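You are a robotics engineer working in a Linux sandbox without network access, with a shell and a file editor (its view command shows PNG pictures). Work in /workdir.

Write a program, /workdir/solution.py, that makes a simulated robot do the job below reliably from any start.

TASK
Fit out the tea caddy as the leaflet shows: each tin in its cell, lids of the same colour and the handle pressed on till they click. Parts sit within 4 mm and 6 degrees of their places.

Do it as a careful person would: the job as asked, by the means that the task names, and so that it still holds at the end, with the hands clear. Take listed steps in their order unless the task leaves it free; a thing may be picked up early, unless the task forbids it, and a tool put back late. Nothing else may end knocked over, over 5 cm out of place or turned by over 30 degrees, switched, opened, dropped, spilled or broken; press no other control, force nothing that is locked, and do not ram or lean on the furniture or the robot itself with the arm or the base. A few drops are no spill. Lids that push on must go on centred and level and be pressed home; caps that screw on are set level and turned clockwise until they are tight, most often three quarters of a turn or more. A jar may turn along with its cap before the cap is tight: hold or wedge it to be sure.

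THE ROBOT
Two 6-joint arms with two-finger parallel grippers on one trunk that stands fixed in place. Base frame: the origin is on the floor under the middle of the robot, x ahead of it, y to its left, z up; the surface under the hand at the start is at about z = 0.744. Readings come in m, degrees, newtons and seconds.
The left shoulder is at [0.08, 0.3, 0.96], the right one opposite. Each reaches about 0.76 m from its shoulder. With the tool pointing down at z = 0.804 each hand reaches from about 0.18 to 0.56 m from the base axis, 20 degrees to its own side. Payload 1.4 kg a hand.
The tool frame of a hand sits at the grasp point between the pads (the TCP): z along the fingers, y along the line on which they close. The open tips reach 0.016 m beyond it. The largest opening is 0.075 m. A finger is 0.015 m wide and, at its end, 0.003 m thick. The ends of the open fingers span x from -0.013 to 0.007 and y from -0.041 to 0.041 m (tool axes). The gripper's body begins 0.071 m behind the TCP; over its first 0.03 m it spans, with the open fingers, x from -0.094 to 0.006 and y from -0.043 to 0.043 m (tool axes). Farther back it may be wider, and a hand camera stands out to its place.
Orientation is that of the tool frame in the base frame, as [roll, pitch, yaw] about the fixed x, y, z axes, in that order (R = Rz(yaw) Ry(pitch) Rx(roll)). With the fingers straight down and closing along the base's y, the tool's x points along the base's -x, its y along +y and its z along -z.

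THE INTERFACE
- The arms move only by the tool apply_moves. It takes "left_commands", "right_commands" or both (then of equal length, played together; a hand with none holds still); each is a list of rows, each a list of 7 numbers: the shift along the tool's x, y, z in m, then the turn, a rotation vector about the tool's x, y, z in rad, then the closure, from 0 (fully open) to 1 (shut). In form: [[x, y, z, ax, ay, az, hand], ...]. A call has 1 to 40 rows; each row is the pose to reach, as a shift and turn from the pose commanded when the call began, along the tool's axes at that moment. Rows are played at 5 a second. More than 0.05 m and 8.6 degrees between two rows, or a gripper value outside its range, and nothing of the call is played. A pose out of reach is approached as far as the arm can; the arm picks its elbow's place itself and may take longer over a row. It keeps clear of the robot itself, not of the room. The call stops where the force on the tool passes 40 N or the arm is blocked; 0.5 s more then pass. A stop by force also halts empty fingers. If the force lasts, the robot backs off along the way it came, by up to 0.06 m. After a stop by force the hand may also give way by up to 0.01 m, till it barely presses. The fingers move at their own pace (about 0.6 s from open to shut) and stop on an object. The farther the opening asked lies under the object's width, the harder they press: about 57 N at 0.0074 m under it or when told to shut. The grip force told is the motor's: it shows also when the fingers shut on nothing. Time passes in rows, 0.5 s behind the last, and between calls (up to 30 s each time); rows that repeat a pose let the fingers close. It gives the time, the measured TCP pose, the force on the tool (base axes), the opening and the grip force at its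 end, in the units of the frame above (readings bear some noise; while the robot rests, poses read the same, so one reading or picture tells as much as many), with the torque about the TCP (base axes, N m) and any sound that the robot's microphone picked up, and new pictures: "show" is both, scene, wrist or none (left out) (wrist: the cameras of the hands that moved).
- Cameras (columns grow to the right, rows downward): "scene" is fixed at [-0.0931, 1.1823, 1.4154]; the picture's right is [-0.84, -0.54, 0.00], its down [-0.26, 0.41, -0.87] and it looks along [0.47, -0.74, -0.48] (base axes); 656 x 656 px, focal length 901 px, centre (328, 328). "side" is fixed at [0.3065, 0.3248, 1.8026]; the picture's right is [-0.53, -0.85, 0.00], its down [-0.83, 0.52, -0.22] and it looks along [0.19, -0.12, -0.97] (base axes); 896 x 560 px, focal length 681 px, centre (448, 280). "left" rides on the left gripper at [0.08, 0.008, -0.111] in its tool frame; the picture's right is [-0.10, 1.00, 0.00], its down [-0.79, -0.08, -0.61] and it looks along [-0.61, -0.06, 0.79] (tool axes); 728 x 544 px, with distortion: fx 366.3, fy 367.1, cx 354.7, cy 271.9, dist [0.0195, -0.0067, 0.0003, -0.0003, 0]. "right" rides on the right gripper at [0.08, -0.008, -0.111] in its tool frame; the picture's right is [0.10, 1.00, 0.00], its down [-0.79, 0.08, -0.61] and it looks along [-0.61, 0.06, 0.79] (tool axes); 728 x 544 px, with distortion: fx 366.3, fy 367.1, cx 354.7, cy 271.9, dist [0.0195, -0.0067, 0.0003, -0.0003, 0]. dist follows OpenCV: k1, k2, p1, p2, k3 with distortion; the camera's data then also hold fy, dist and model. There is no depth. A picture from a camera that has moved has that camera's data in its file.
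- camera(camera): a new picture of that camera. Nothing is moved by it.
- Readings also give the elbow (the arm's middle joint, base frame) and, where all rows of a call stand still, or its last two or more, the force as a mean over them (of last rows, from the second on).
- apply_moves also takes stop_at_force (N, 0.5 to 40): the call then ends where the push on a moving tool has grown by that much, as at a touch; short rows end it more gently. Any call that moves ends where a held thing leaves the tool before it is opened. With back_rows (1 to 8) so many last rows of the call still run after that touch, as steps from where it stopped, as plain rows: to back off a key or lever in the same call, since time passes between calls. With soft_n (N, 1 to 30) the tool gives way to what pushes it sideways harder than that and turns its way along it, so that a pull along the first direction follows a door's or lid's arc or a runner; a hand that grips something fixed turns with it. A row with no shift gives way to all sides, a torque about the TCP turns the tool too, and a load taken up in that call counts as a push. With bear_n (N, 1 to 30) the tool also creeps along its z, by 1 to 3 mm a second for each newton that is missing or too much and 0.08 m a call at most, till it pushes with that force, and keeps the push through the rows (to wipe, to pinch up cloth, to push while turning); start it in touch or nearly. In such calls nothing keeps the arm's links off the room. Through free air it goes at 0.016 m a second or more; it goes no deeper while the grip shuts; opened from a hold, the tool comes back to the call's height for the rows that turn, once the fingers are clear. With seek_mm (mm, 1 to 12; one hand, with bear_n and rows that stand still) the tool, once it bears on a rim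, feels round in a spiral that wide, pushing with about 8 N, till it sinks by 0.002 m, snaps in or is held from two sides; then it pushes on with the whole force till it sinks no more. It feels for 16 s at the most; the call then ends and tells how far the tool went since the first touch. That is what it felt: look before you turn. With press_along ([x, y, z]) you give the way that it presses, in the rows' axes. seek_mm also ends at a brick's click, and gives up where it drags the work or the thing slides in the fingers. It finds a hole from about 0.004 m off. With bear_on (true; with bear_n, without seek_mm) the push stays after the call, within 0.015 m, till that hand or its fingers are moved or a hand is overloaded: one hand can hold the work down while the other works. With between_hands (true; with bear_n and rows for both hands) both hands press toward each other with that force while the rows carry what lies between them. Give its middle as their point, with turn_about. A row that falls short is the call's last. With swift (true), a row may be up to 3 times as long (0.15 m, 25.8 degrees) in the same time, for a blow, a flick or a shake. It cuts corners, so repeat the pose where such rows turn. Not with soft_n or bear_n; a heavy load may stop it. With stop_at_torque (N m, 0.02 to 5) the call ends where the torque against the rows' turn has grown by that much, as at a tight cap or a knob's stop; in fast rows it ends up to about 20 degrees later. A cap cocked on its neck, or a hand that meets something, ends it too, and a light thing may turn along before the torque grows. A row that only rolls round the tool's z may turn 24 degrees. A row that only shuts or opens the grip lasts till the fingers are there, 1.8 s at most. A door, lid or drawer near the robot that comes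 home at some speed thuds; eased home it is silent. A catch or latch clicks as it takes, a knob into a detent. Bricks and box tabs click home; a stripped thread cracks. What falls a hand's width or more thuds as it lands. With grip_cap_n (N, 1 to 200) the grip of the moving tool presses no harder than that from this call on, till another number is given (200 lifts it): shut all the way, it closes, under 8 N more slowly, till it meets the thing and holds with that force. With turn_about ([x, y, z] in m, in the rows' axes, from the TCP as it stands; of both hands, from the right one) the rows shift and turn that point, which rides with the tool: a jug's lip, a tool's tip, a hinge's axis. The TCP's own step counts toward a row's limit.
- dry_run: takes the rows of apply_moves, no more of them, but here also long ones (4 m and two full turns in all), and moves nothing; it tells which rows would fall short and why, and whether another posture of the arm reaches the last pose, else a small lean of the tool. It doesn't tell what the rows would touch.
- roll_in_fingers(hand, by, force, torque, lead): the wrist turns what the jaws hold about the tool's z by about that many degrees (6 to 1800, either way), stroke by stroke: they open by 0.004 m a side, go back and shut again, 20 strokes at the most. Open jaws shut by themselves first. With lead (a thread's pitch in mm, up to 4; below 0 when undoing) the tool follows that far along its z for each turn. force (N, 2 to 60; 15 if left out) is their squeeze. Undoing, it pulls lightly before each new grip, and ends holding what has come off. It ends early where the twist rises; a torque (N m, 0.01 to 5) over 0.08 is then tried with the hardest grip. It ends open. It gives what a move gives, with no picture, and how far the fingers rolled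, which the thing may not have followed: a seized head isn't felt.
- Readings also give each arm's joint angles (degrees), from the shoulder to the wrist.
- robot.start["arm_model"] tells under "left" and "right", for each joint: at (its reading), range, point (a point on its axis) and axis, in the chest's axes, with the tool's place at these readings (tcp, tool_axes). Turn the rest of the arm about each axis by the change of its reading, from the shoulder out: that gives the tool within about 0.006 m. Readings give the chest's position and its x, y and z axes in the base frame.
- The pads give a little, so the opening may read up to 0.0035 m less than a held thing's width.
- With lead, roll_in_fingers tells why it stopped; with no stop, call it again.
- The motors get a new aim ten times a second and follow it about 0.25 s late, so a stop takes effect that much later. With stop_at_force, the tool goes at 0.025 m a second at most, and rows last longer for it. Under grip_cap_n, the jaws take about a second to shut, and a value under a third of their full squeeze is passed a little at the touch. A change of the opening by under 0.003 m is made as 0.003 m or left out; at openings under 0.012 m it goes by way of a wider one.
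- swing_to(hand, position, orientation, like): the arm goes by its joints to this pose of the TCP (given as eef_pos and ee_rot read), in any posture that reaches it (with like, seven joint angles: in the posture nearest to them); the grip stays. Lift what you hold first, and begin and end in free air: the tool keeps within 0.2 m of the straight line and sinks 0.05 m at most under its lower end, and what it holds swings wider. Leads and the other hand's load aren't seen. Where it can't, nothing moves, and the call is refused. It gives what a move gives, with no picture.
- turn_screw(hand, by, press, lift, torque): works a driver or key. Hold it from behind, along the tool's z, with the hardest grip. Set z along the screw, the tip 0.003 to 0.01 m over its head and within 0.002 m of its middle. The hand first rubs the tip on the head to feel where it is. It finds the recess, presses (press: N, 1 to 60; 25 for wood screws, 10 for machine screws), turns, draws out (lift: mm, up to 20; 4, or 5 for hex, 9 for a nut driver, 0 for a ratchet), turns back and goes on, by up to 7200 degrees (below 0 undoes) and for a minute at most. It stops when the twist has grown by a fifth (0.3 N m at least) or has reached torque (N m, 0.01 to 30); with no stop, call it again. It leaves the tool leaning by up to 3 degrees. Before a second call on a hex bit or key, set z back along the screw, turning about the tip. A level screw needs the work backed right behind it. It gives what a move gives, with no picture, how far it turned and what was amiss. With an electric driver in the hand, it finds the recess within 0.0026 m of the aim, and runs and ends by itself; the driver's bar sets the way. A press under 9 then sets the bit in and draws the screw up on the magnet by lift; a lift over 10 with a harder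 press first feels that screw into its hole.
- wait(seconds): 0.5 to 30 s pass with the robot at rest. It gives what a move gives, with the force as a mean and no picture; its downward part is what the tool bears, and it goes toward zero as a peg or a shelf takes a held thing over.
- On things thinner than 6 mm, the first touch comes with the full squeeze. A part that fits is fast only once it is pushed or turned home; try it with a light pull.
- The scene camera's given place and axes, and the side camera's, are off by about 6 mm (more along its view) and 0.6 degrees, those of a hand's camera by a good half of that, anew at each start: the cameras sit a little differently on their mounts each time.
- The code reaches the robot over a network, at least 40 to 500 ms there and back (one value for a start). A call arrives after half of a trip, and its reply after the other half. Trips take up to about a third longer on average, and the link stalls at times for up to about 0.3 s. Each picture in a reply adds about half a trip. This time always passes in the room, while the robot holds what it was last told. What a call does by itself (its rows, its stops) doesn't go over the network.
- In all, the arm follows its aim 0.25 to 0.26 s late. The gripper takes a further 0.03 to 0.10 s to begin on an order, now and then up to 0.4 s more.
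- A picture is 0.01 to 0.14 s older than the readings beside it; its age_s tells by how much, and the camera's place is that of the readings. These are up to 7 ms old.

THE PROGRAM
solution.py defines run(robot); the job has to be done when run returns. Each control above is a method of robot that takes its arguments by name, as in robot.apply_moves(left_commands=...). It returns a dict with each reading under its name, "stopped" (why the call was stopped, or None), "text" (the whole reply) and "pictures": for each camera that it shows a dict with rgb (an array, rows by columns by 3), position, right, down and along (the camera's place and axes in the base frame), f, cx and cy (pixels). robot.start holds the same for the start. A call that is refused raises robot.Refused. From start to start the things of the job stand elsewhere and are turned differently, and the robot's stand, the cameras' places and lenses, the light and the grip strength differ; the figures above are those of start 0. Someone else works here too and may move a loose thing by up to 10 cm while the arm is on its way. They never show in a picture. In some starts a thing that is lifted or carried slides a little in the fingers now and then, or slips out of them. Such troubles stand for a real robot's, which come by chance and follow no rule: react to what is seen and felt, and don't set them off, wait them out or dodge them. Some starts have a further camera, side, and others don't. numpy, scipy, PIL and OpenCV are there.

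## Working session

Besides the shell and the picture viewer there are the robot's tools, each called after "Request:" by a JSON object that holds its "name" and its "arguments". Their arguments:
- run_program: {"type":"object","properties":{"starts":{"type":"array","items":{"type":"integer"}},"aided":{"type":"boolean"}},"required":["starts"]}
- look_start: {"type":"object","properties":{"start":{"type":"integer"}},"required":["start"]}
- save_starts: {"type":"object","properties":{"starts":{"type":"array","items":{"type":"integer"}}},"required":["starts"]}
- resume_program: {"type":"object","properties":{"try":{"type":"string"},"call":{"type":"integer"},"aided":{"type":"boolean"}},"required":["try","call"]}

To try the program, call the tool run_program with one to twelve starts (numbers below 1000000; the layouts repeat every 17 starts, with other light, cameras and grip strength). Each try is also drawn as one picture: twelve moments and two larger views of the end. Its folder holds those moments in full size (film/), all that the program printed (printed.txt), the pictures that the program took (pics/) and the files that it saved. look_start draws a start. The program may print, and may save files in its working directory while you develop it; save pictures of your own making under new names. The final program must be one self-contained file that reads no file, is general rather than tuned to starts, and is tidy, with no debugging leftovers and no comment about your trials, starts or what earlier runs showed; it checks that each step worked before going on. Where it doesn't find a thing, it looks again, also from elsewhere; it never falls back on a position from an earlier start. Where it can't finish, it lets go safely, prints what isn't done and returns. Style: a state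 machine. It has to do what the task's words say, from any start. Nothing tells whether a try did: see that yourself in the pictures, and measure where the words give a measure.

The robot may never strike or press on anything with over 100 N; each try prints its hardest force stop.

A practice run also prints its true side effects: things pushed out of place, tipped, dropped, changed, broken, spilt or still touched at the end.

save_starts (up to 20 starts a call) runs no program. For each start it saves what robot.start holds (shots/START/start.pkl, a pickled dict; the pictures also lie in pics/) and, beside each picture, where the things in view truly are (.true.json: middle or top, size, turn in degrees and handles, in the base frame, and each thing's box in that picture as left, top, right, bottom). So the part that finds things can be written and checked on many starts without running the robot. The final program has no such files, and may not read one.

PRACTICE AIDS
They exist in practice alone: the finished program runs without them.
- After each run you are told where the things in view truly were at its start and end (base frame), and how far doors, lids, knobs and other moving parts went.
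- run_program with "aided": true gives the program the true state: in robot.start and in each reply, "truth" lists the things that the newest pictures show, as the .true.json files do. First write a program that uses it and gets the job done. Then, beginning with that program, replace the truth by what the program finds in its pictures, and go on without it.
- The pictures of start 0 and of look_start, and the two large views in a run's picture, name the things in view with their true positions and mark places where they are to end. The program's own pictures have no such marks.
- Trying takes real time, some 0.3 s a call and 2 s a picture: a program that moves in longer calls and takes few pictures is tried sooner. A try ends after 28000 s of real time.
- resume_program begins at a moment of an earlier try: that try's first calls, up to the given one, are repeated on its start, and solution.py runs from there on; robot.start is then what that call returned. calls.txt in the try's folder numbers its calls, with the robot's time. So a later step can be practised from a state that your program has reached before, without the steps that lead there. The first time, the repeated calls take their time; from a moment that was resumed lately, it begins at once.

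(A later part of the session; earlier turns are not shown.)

```bash
cd /workdir; ls; ls runs | tail -30; wc -l src/*; cat dev/mk.sh; cat dev/lg.sh
```

```text
__pycache__
dev
maps
pics
runs
shots
solution.py
src
src_019
src_023
src_025
src_028
src_029
src_030
src_031
src_032
src_035
src_039
src_043
src_048
src_049
src_051
src_060
src_061
src_063
src_old1
src_old2
src_tmp
start0
v
060_start1025
061_start1032
061_start1033
061_start165
061_start178
061_start179
061_start18
061_start180
061_start181
062_start1036
062_start1037
062_start1038
062_start1039
062_start1040
062_start1041
062_start1042
062_start1043
062_start1044
062_start1045
062_start1046
062_start1047
063_start1038
064_start182
064_start183
064_start184
064_start185
064_start186
064_start222
064_start52
064_start86
   204 src/a_geometry.py
   201 src/b_shapes.py
   112 src/c_picture.py
   280 src/d_world.py
   259 src/e_lookout.py
   217 src/f_arms.py
   165 src/g_planner.py
   534 src/h_strategy.py
   561 src/j_job.py
  2533 total
#!/bin/bash
cd /workdir; cat src/[a-y]_*.py "$@" > solution.py; python -m py_compile solution.py && wc -l solution.py
#!/bin/bash
# lg.sh run from to : compact log between call numbers
awk -v a=$2 -v b=$3 '{n=substr($1,2)+0; if (n>=a && n<=b) print}' /workdir/runs/$1/log.txt | sed -E 's/^\[([0-9]+) [0-9]+\]/\1/; s/ +/ /g; s/\[ /[/g; s/ \]/]/g; s/-0\.([] ])/0\1/g; s/\.([] ])/\1/g; s/([[ -])0\./\1./g' | cut -c1-${4:-170}
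```

```bash
cd /workdir; cat src/h_strategy.py
```

```text
# ---------------------------------------------------------------- choosing the next move

@dataclass
class Handling:
    """How a kind of thing is taken. The fingers close along the y of each of its sites, unless they only press."""
    width: float
    opening: float
    parting: float
    tilts: range
    offsets: tuple
    heights: tuple
    spins: int
    lift: float
    sites: tuple = (np.eye(4),)
    rolls: tuple = (0,)
    dodge: tuple = (0, 0)
    squeeze: float = 0.0
    slides: bool = False
    press: float = 0.0
    backing: float = 0.0

    @cached_property
    def choices(self):
        return grid(range(len(self.sites)), self.tilts, self.offsets, self.heights, self.rolls).T

    @cached_property
    def turns(self):
        return turn("z", np.arange(self.spins) * 2 * np.pi / self.spins)

    @cached_property
    def grips(self):
        """The tool's poses on the thing, by turn and choice."""
        site, tilt, offset, height, roll = self.choices
        tools = slanted(tilt * DEG) @ turn("z", roll * DEG) @ shift(*-PAD_POINT)
        ends = np.vstack([FINGER_END + (0, side * (self.opening / 2 + 3), 0) for side in SIDES])
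        tools = shift(offset, 0, height - carry(tools, ends)[..., 2].min(1)) @ tools
        return self.turns[:, None] @ np.array(self.sites)[site.astype(int)] @ tools

    @cached_property
    def takes(self):
        """The grips as they are made: in the rack, the hand shifts and leans away from what stands behind."""
        return shift(y=-self.dodge[0]) @ turn("x", self.dodge[1] * DEG) @ self.grips

    @cached_property
    def costs(self):
        _, tilt, offset, height, _ = self.choices
        return (tilt / 40) ** 2 + np.abs(offset) / 28 + (height - min(self.heights)) / 15


ACROSS = turn("z", 90 * DEG)
WALLS = tuple(turn("z", k * 90 * DEG) @ shift(y=middle) for k, middle in enumerate((60.7, 95.7) * 2))
HANDLING = {
    DIVIDERS[0]: Handling(5, 24, 13, range(-30, 51, 5), (-60, -48, -12, 0, 12, 48, 60), (22,), 2, 52, dodge=(3.5, 6)),
    **dict.fromkeys(DIVIDERS[1:], Handling(5, 22, 13, range(-30, 51, 5), (-34, -27, -20, 20, 27, 34), (23,), 2, 52,
                                           dodge=(0, 3))),
    **dict.fromkeys(TINS, Handling(50, 72, 55, range(-16, 69, 6), (0,), (46, 52), 36, 54, squeeze=46)),
    **dict.fromkeys(LIDS, Handling(51, 72, 56, range(-16, 55, 5), (0,), (3,), 36, 28)),
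    "handle": Handling(18, 40, 36, range(-30, 51, 5), (-30, -15, 0, 15, 30), (GRIP_HEIGHT - 12,), 2, 34, dodge=(-2, 3)),
    "caddy": Handling(19, 40, 26, range(-20, 61, 10), (-30, 0, 30), (24,), 1, 35, WALLS, slides=True),
    "rack": Handling(0, 70, 70, range(-5, 56, 5), (0,), (RACK_TOP + 2,), 1, 35, (shift(y=-62) @ ACROSS,),
                     slides=True, press=10)}
HOOKING = Handling(0, 70, 70, range(10, 61, 5), (-4, 0, 4, 8), (30, 33), 1, 35, (shift(y=-66) @ ACROSS,), slides=True)
RIGHTING = replace(HANDLING[TINS[0]], opening=68, tilts=range(-150, 151, 10), heights=(30, 40))
BY_A_LEG = Handling(4, 30, 30, range(-160, 161, 10), (-4, 4), (30, 45, 60), 2, 40,
                    tuple(shift(side * 98.7) @ ACROSS for side in SIDES), backing=45)
NIPPING = replace(HANDLING[TINS[0]], tilts=range(50, 73, 2), offsets=(-8, -4, 0), heights=(49, 52, 55),
                  lift=24, squeeze=43)
DRAGGING = Handling(0, 14, 14, range(58, 79, 5), (-15, -10, -5, 0), (LID_HEIGHT + 2,), 36, 25, rolls=(-90, 90),
                    slides=True, press=4)
RAKING = replace(DRAGGING, tilts=range(52, 77, 3), offsets=(24,))
TOWING = replace(HANDLING["handle"], tilts=range(35, 81, 5), offsets=(-30, -60, -75), dodge=(0, 0), lift=80)
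SWEEPING = replace(TOWING, tilts=range(62, 71, 4), offsets=(-92,), lift=28, backing=45)


@dataclass
class Seat:
    """A thing's place on its parent: how deep it goes in, with how much play, and whether it clicks."""
    parent: str
    pose: np.ndarray
    depth: float = 0.0
    play: float = 5.0
    clicks: bool = False


@dataclass
class Move:
    """The grip is the tool's pose on the thing as it is taken, the hold its pose over the seat."""
    name: str
    hand: str
    handling: Handling
    grip: np.ndarray
    hold: np.ndarray
    seat: Seat
    cost: float


LID_SEAT, HANDLE_SEAT = 61.5, 23.5
STEPS = (*zip(DIVIDERS), TINS[:3], TINS[3:], LIDS, ("handle",))
PARKING_COST, SLIDING_COST, AWKWARD_COST = 3.0, 3.0, 9.0
NO_POINTS = np.zeros((0, 3))
EASY_REACH, LYING_REACH = 690.0, 590.0
FAR_FOOT, LEG_GAP, DRIFT = shift(96.7), 12.0, 75.0
STROKE_ANGLES = (0, 30, 40, 50, 58, 65, 71, 76, 82)


def leaflet(front):
    """Each part's seat; front is 1 if the caddy's label faces its -y, else -1."""
    return {DIVIDERS[0]: Seat("caddy", shift(z=FLOOR), RIM - FLOOR, 0.6),
            **{name: Seat("caddy", shift(side * PITCH / 2, 0, FLOOR) @ ACROSS, RIM - FLOOR, 0.6)
               for name, side in zip(DIVIDERS[1:], SIDES)},
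            **{tin: Seat("caddy", shift(*front * cell, FLOOR), RIM - FLOOR, 2.0)
               for tin, cell in zip(TINS, CELLS.values())},
            **{lid: Seat(tin, shift(z=LID_SEAT), TIN_HEIGHT - LID_SEAT, 1.4, True) for lid, tin in zip(LIDS, TINS)},
            "handle": Seat("caddy", shift(z=HANDLE_SEAT), RIM - HANDLE_SEAT, 0.7, True)}


def from_shoulder(hand, points):
    return norm(points[..., :2] - SHOULDER[hand][:2], axis=-1)


def stretch(hand, points):
    """A cost for working far from the shoulder or very near it."""
    distance = from_shoulder(hand, points)
    return (np.maximum(distance - 470, 0) / 130) ** 3 + (np.maximum(300 - distance, 0) / 40) ** 2


def outline(name):
    shape = SHAPES[name]
    return Shape.sample(wires(box(*zip(shape.low[:2], shape.high[:2]), 0)))[:, :3]


def feet(name, poses):
    """Points near the table along the middle of a thing in these poses."""
    length, width = SHAPES[name].high[:2]
    return carry(poses, grid(np.linspace(-1, 1, 5) * (length - width), [0], [5]))


def footprint_gap(name, poses, points):
    """How far the points are, seen from above, from a box-shaped thing in each of these poses."""
    shape, local = SHAPES[name], carry(inv(poses), points)
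    return norm(np.maximum(np.maximum(shape.low - local, local - shape.high), 0)[..., :2], axis=-1)


class Strategy:
    """Picks the next move. Where a part is out of reach, it or the rack or the caddy is first brought nearer."""

    def __init__(self, planner):
        self.planner, self.world, self.ground = planner, planner.world, planner.ground
        self.seats, self.todo = leaflet(1), []
        self.goals, self.begun, self.arranged = {}, [], False
        self.visited = {name: [] for name in SHAPES}

    def handling(self, name):
        if self.toppled(name):
            return RIGHTING if name in TINS else BY_A_LEG
        if name in RACKED and name in self.loose():
            return replace(HANDLING[name], dodge=(0, 0))
        return HOOKING if name == "rack" and DIVIDERS[-1] in self.world.riders(name) else HANDLING[name]

    def toppled(self, name):
        return lean(self.world.pose(name)) > 45 * DEG

    def loose(self):
        return [name for name in self.world.riders("table") if name in self.seats]

    def whole(self, name):
        """A thing and, for the caddy, all that has been fitted into it."""
        return {name, *self.seats} - {*self.todo, *self.loose()} if name == "caddy" else {name}

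    def in_caddy(self, name):
        seat = self.seats[name]
        return seat.pose if seat.parent == "caddy" else self.in_caddy(seat.parent) @ seat.pose

    def next_move(self, todo):
        self.todo = todo
        move = None if self.arranged else self.rearranging()
        self.arranged = not move
        move = move or self.fitting() or self.rearranging(urgency=10)
        if move:
            self.visited[move.name].append(self.world.pose(move.name))
            self.begun = [] if move.seat.depth else self.begun
        return move

    def fitting(self):
        """The move for a part of the leaflet's next step, far seats first, or one that prepares it."""
        step = [name for name in next(step for step in STEPS if self.todo[0] in step) if name in self.todo]
        if "handle" in step and self.toppled("handle"):
            return self.righting("handle")
        step.sort(key=lambda name: -(self.world.pose("caddy") @ self.in_caddy(name))[0, 3])
        for name in step:
            move = self.best_move(name, [(self.seats[name], 0)])
            if move:
                awkward = [name] if move.cost > AWKWARD_COST and name in self.loose() else []
                return next(filter(None, map(self.fetching, awkward + self.walled_in(move))), move)
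        for name in step:
            move = (not self.toppled(name) and self.unblocking(name, [(self.seats[name], 0)])
                    or name in self.loose() and self.fetching(name))
            for hand in sorted(HANDS, key=lambda hand: from_shoulder(hand, self.middle(name))):
                move = move or name in TINS and self.towing(name, hand)
            if move:
                return move
        return None

    def best_move(self, name, seats, handling=None, ignoring=()):
        """The cheapest way to take a thing to one of the seats, each of which comes with a cost."""
        world, pose_costs, handling, moves = self.world, self.planner.pose_costs, handling or self.handling(name), []
        start, fitted = world.pose(name), self.whole("caddy")
        ignoring = {*ignoring, *fitted} if "caddy" in ignoring else set(ignoring)
        dodged = set(world.riders("rack")) - {name} if name in world.riders("rack") else set()
        for hand in HANDS:
            taking = pose_costs(hand, start @ handling.takes, handling.opening, handling.lift, dodged | ignoring)
            usable = np.isfinite(taking).any(0)
            taking = (taking + handling.costs)[:, usable]
            takes, grips = handling.takes[:, usable], handling.grips[:, usable]
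            for seat, extra in seats:
                if taking.min(initial=np.inf) + extra >= min([move.cost for move in moves], default=np.inf):
                    break
                goal = world.pose(seat.parent) @ seat.pose
                gone = {name, *world.riders(name), *(ignoring - fitted if seat.depth else ignoring)}
                giving = pose_costs(hand, goal @ grips, handling.parting, handling.lift, gone)
                if seat.depth:
                    giving += unsteadiness(world.joints_for(hand, goal @ grips), seat.play)
                if handling.slides:
                    halfway = part_way(start, goal, 0.5) @ grips
                    costs = taking + np.maximum(giving, pose_costs(hand, halfway, handling.parting, 0, gone))
                else:
                    costs = taking + giving.min(0)
                spin, choice = np.unravel_index(costs.argmin(), costs.shape)
                if np.isfinite(costs.min()):
                    turned = seat.pose @ handling.turns[0 if handling.slides else giving[:, choice].argmin()]
                    moves.append(Move(name, hand, handling, takes[spin, choice], grips[spin * handling.slides, choice],
                                      replace(seat, pose=turned), costs.min() + extra))
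        return min(moves, key=lambda move: move.cost, default=None)

    def redirected(self, move, seats):
        """The move to the first free one of the seats that the hand can bring its load to as it holds it."""
        world, handling = self.world, move.handling
        for seat in seats:
            goal = world.pose(seat.parent) @ seat.pose
            costs = self.planner.pose_costs(move.hand, goal @ handling.turns @ inv(world.bodies[move.name].pose),
                                            handling.parting, handling.lift, (move.name,))
            free = seat.depth or world.clearance(feet(move.name, goal), world.riders("table"), 80).min() > 30
            if free and np.isfinite(costs.min()):
                return replace(move, seat=replace(seat, pose=seat.pose @ handling.turns[costs.argmin()]))
        return None

    def unblocking(self, name, seats, handling=None):
        """A move that clears away something which keeps the hand from taking a thing to one of the seats."""
        world = self.world
        others = [other for other in self.loose() if other != name]
        if name in self.loose() and not self.goals:
            others += ["rack", *world.riders("rack"), "caddy"]
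        move = self.best_move(name, seats, handling, others)
        if move is None:
            return None
        for other in others[::-1]:
            rest = [each for each in others if each != other]
            easier = self.swept(move, other)[0] > 3 and move or self.best_move(name, seats, handling, rest)
            move, others = (easier, rest) if easier else (move, others)
        return next(filter(None, (self.clearing(other, self.swept(move, other)[1]) for other in others)), None)

    def clearing(self, name, points):
        """A move that takes a thing away from the points."""
        if name in (*TINS, *LIDS, "handle"):
            return self.best_move(name, self.spots(name, keep_off=points))
        return self.rearranging(points)

    def swept(self, move, other):
        """How near the arm comes to another thing where a move is low, and the points that it passes there."""
        world, shares = self.world, np.linspace(0, 1, 5 if move.handling.slides else 2)[:, None]
        start, goal = world.pose(move.name) @ move.grip, world.pose(move.seat.parent) @ move.seat.pose @ move.hold
        joints = np.array(self.planner.descent(move.hand, part_way(start, goal, shares), move.handling.lift))
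        gaps, points = hand_clearance(world, move.hand, joints, move.handling.opening, set(SHAPES) - self.whole(other))
        return gaps.min(), points[0].reshape(-1, 3)

    def moving(self, name, seats, handling=None):
        return self.best_move(name, seats, handling) or self.unblocking(name, seats, handling)

    def walled_in(self, move):
        """The far things that no hand could get at any more after this move."""
        trial = self.world.copy()
        trial.put(move.name, move.seat.parent, move.seat.pose, spread())

        def within_reach(world, name):
            movable = {*self.loose(), "rack", *world.riders("rack")} - {name, move.name}
            return any(np.isfinite(Planner(world, self.ground).pose_costs(
                hand, world.pose(name) @ handling.grips, handling.opening, handling.lift, movable)).any()
                for handling, hand in product((HANDLING[name], NIPPING if name in TINS else DRAGGING), HANDS))

        return [name for name in self.loose() if name != move.name
                and min(stretch(hand, self.world.pose(name)[:3, 3]) for hand in HANDS) > 1
                and not within_reach(trial, name) and within_reach(self.world, name)]

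    def righting(self, name):
        """A move that stands a toppled thing up, or else lays it down where it can be taken more nearly end-on."""
        handling, spots = self.handling(name), self.spots(name, count=40)
< truncated lines 299-304 >
...HANDS], (0, -2, -1))
            for tools in (self.world.pose(name) @ handling.grips, poses @ handling.grips[::handling.spins // 2]))
        beds = [(bed, cost + 2 * more) for (bed, cost), more in zip(beds, onward) if more < at_present - 0.5]
        return self.moving(name, stands + sorted(beds, key=lambda bed: bed[1]))

    def turned(self, name, spots, rest, yaws):
        """Seats at the spots for a thing that rests so, at each of these headings that leaves it room."""
        world, shape, seats = self.world, SHAPES[name], []
        others = [other for other in world.riders("table") if other != name]
        centred = shift(*-carry(rest, [shape.middle])[0, :2]) @ rest
        for (spot, cost), yaw in product(spots, yaws):
            pose = spot.pose @ turn("z", yaw * DEG) @ centred
            points = carry(world.pose("table") @ pose, grid(*np.linspace(shape.low, shape.high, 5).T))
            if self.ground.room(points).min() > 0 and world.clearance(points, others, 80).min() > 10:
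                seats.append((replace(spot, pose=pose), cost))
        return seats

    def fetching(self, name):
        """A move that brings a thing nearer."""
        if self.toppled(name):
            return self.righting(name)
        spots = self.spots(name, nearer=True)
        move = self.moving(name, spots)
        if name in RACKED or move and move.cost < AWKWARD_COST:
            return move
        if name in LIDS:
            spots = self.spots(name, nearer=True, dragged=True)
            return self.moving(name, spots, RAKING) or self.moving(name, spots, DRAGGING) or move
        return self.moving(name, spots, NIPPING) or move

    def middle(self, name):
        return carry(self.world.pose(name), [SHAPES[name].middle])[0]

    def way_left(self, name, place):
        """How much nearer than this place a tin has to be for a hand to take it with ease."""
        return min(from_shoulder(hand, place) for hand in HANDS) - (LYING_REACH if self.toppled(name) else EASY_REACH)

    def astride(self, name, hand, angle=0):
        """The seat at which the handle points away from the hand's shoulder, with its far foot just behind a tin.

        With the foot at an angle round the tin, in degrees, the handle is laid over, so that it reaches farthest.
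        """
        middle, side = self.middle(name), np.sign(angle)
        frame = (inv(self.world.pose(name)) @ shift(*middle[:2]) @ self.world.pose("table")
                 @ turn("z", np.arctan2(*(middle - SHOULDER[hand])[1::-1])))
        back = carry(inv(frame), np.vstack(SHAPES[name].solids))[:, 0].max() + LEG_GAP
        foot = shift(back * np.cos(angle * DEG), back * np.sin(angle * DEG), 27 if side or self.toppled(name) else 9)
        laid = turn("z", side * 28 * DEG) @ turn("y", -abs(side) * 3 * DEG) @ turn("x", -side * 60 * DEG)
        return Seat(name, frame @ foot @ laid @ inv(FAR_FOOT))

    def next_stroke(self, move):
        """The seat most nearly behind the tin that the hand can bring the handle to as it holds it."""
        tin, hold = self.world.pose(move.seat.parent), inv(self.world.bodies[move.name].pose)
        side = -round((tin @ move.seat.pose)[2, 1])
        seats = (self.astride(move.seat.parent, move.hand, side * angle) for angle in STROKE_ANGLES)
        return next((seat for seat in seats
                     if np.isfinite(posture_cost(self.world.joints_for(move.hand, tin @ seat.pose @ hold)))), None)

    def lane(self, name, hand, side):
        """The points that a towed tin and the handle pass; strokes from one side make the tin drift to the other."""
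        middle = self.middle(name)
        behind, beside = (self.world.pose(name) @ self.astride(name, hand, angle).pose for angle in (0, 90 * side))
        tin = (*middle[:2], self.world.pose("table")[2, 3]) + drum((25 + 15 * abs(side), 9))
        drift = rotate(behind, -DRIFT * np.array([abs(side), side, 0]))
        swept = np.vstack([tin, carry(beside, SHAPES["handle"].fixed_edges[::9, :3])])
        pulled = np.vstack([tin, carry(behind, grid((-111, -97), (-8, 8), [0]))])
        pulls = drift + np.outer(range(0, 300, 10), unit((SHOULDER[hand] - middle - drift) * (1, 1, 0)))
        return np.vstack([swept + share * drift for share in np.linspace(0, 1, 6 * abs(side))]
                         + [pulled + pull for pull in pulls if self.way_left(name, middle + pull) > 0])

    def towing(self, name, hand):
        """A move that sets the handle astride a tin beyond all reach, or one that prepares for that.

        The lane for the pull is cleared, and the handle is stood where the towing hand can take it.
        """
        world, table, way = self.world, self.world.pose("table"), self.way_left(name, self.middle(name))
        if way < 40 or "handle" not in self.todo or len(self.visited["handle"]) > 8:
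            return None

        def grip_costs(pose, ignoring):
            tools = pose @ handling.grips
            return self.planner.pose_costs(hand, tools, handling.opening, handling.lift, ignoring).min(0)

        safer_side = min(SIDES, key=lambda side: self.ground.risk(self.lane(name, hand, side)).mean())
        for handling, side in ((TOWING, 0), (SWEEPING, safer_side)):
            giving = grip_costs(world.pose(name) @ self.astride(name, hand, side * STROKE_ANGLES[-1]).pose, SHAPES)
            if np.isfinite(giving).any():
                break
        else:
            return None
        if self.toppled("handle"):
            return self.righting("handle")
        lane = self.lane(name, hand, side)
        for other in world.riders("table"):
            if other not in (name, "handle") and world.clearance(lane, [other], 20).min() < 8:
                nearer_tin = other in TINS and self.way_left(other, self.middle(other)) < way
                return self.clearing(other, lane) or nearer_tin and self.towing(other, hand)
        move = self.moving("handle", [(self.astride(name, hand, side * 110), 0)], handling)
        if move:
            return move
        stands = self.turned("handle", self.spots(name, count=90), np.eye(4), range(0, 180, 15))
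        stands = [(stand, cost + (grip_costs(table @ stand.pose, ["handle"]) + giving).min()) for stand, cost in stands]
        stands.sort(key=lambda stand: stand[1])
        passing = replace(self.handling("handle"), tilts=range(0, 61, 3), lift=22, backing=45)
        return self.moving("handle", stands, passing)

    def spots(self, name, nearer=False, dragged=False, keep_off=NO_POINTS, count=20):
        """Free places on the table for a tin, a lid or the handle, the best first; none where it has been twice."""
        world, here, table = self.world, self.world.pose(name), self.world.pose("table")
        poses = table @ shift(*self.ground.cells.T) @ turn("z", heading(here))
        poses = poses[self.ground.room(feet(name, poses)).min(1) > 34]
        places, points = np.vstack([here[:3, 3], poses[:, :3, 3]]), feet(name, poses)
        if dragged:
            points += np.linspace(0, 0.8, 5)[:, None] * (feet(name, here) - points)
        cell = (self.goals.get("caddy", world.pose("caddy")) @ self.in_caddy(name))[:3, 3]
        at_present, *onward = np.min([stretch(hand, places) + stretch(hand, cell) for hand in HANDS], 0)
        gaps = world.clearance(points, [other for other in world.riders("table") if other != name], 80).ravel()
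        for thing, goal in self.goals.items():
            gaps = np.minimum(gaps, self.sweep_gap(thing, goal, points.reshape(-1, 3)) - 8)
        low = keep_off[keep_off[:, 2] < table[2, 3] + SHAPES[name].high[2] + 15]
        gaps = np.minimum(gaps, KDTree(low[:, :2]).query(points[..., :2])[0].ravel() - 10)
        gaps, ways = gaps.reshape(-1, 5).min(1), norm(places[1:] - places[0], axis=1)
        costs = onward + ways / 300 + 3 * np.exp((38 - gaps) / 8)
        costs[(gaps < 38) | (nearer & (onward > at_present - 0.2)) | (dragged & (ways > 130))] = np.inf
        costs[sum(alike(former, poses, 35, 180) for former in self.visited[name]) > 1] = np.inf
        spots = []
        while len(spots) < count and np.isfinite(costs.min(initial=np.inf)):
            best = poses[costs.argmin()]
            spots.append((Seat("table", inv(table) @ best, play=SHAPES[name].high[1] / 6), costs.min()))
            costs[norm(places[1:] - best[:3, 3], axis=1) < 35] = np.inf
        return spots

    def sweep_gap(self, name, goals, points):
        return np.min([footprint_gap(name, part_way(self.world.pose(name), goals, share), points)
                       for share in (0.25, 0.5, 0.75, 1)], 0)

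    def in_the_way(self, name, goals, other):
        """Whether a slide to each goal would come too near a loose thing."""
        points = feet(other, self.world.pose(other))
        margin = np.minimum(footprint_gap(name, self.world.pose(name), points) - 2, 33)
        return (self.sweep_gap(name, goals, points) < margin).any(-1)

    def rearranging(self, keep_off=NO_POINTS, urgency=1):
        """The next move towards the arrangement that was begun, or else towards the best that can be."""
        candidates = chain(self.begun, islice(self.arrangements(keep_off, urgency), 8))
        move = next(filter(None, map(self.towards, candidates)), None)
        self.begun, self.goals = [self.goals] if move and move.name not in self.goals else [], {}
        return move

    def towards(self, goals):
        """The first slide to these goals, or a move that clears its way."""
        seats = {name: [(Seat("table", inv(self.world.pose("table")) @ goal), 0)] for name, goal in goals.items()}
        slides = [self.best_move(name, seats[name], ignoring={*self.loose(), *goals} - {name}) for name in goals]
        if not all(slides):
            return None
        self.goals, name = goals, slides[0].name
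        blocking = [other for other in self.loose() if self.in_the_way(name, goals[name], other)]
        if not blocking:
            return self.moving(name, seats[name])
        passed = self.swept(slides[0], name)[1]
        return next(filter(None, (self.moving(each, self.spots(each, keep_off=passed)) for each in blocking)), None)

    def restoring(self, name, home):
        """The slide that takes a thing back to where it stood, unless it is still near there."""
        way = (self.world.bodies[name].pose - home)[:3, 3]
        seats = [(Seat("table", shift(*short * unit(way)) @ home), short / 10) for short in range(0, 31, 10)]
        return self.best_move(name, seats) if norm(way) > 40 else None

    def reach_costs(self, name, poses, holder=None):
        """For each pose of a thing, the postures' cost for each hand and grip that its holder leaves room for."""
        handling, costs, cramped = self.handling(name), [], False
        grips, opening = (handling.takes, handling.opening) if holder == "rack" else (handling.grips, handling.parting)
        if holder:
            points, margins = finger_probes(opening)
            points = carry((self.world.bodies[name].pose if holder == "rack" else self.in_caddy(name)) @ grips, points)
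            cramped = (np.minimum(SHAPES[holder].distance(points), points[..., 2]) < margins + 0.5).any(-1)
        for hand in HANDS:
            low, high = (self.world.joints_for(hand, shift(z=z) @ poses[:, None, None] @ grips)
                         for z in (0, handling.lift))
            cost = np.where(cramped, np.inf, np.maximum(posture_cost(low), posture_cost(high)))
            if holder == "caddy":
                cost += unsteadiness(low, self.seats[name].play)
            costs.append(cost.min(1) + handling.costs / 2)
        return np.hstack(costs)

    def slides(self, name, poses):
        """Of these poses, the present one and those to which a thing can be slid, with their costs."""
        start = self.world.pose(name)
        rims = carry(poses, outline(name))
        costs = SLIDING_COST + norm(rims - carry(start, outline(name)), axis=-1).mean(1) / 100
        costs += 0.3 * self.ground.risk(rims).sum(1)
        useful = (costs < 12) & ~alike(poses, start, 10, 5)
        poses, costs = poses[useful], costs[useful]
        costs += (self.reach_costs(name, poses) + self.reach_costs(name, start[None])).min(1)
        return np.vstack([start[None], poses[np.isfinite(costs)]]), np.r_[0, costs[np.isfinite(costs)]]

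    def arrangements(self, keep_off, urgency):
        """Places for the caddy and the rack that are off the low points and save work in all, the best first.

        The work for the next part counts as many times as the urgency says.
        """
        caddy, rack = self.world.pose("caddy"), self.world.pose("rack")
        x, y, yaw = grid(range(-220, 41, 20), range(-160, 161, 20), (-24, -12, 0, 12, 24)).T
        caddies, rack_rim = shift(x, y) @ caddy @ turn("z", yaw * DEG), carry(rack, outline("rack"))
        margin = min(footprint_gap("caddy", caddy, rack_rim).min() - 1, 12)
        caddies, caddy_costs = self.slides("caddy", caddies[self.sweep_gap("caddy", caddies, rack_rim).min(1) > margin])
        racks, rack_costs = self.slides("rack", rack @ shift(y=-np.arange(20, 300, 10)))
        heights = keep_off[:, 2] - caddy[2, 3] - 4
        top = FLOOR + LID_SEAT + LID_HEIGHT if self.whole("caddy") & set(TINS) else RIM
        caddy_costs[(footprint_gap("caddy", caddies, keep_off[heights < top]) < 10).any(1)] = np.inf
        rack_costs[(footprint_gap("rack", racks, keep_off[heights < RIM]) < 10).any(1)] = np.inf
        gaps = footprint_gap("caddy", caddies[:, None], carry(racks, outline("rack"))).min(-1)
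        costs = np.where(np.minimum.accumulate(gaps, 1) > margin, caddy_costs[:, None] + rack_costs, np.inf)
        for name in self.todo:
            seats, weight = caddies @ self.in_caddy(name), urgency if name == self.todo[0] else 1
            if name in self.world.riders("rack"):
                taking = self.reach_costs(name, racks @ self.world.bodies[name].pose, "rack")
                costs += weight * np.minimum((self.reach_costs(name, seats, "caddy")[:, None] + taking).min(-1), 40)
            elif name in self.loose():
                giving = np.array([stretch(hand, seats[:, None, :3, 3]) for hand in HANDS])
                taking = np.array([stretch(hand, self.world.pose(name)[None, None, :3, 3]) for hand in HANDS])
                parked = giving.min(0) + PARKING_COST
                blocked = self.in_the_way("caddy", caddies, name)[:, None] | self.in_the_way("rack", racks, name)
                costs += weight * np.where(blocked, parked, np.minimum((giving + taking).min(0) - taking.min(), parked))
        while costs.min() < costs[0, 0]:
            best = np.unravel_index(costs.argmin(), costs.shape)
            yield {name: poses[k] for name, poses, k in zip(("caddy", "rack"), (caddies, racks), best) if k}
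            if best[0]:
                costs[1:][norm(caddies[1:, :3, 3] - caddies[best[0], :3, 3], axis=1) < 30] = np.inf
            else:
                costs[0, best[1]:] = np.inf
```

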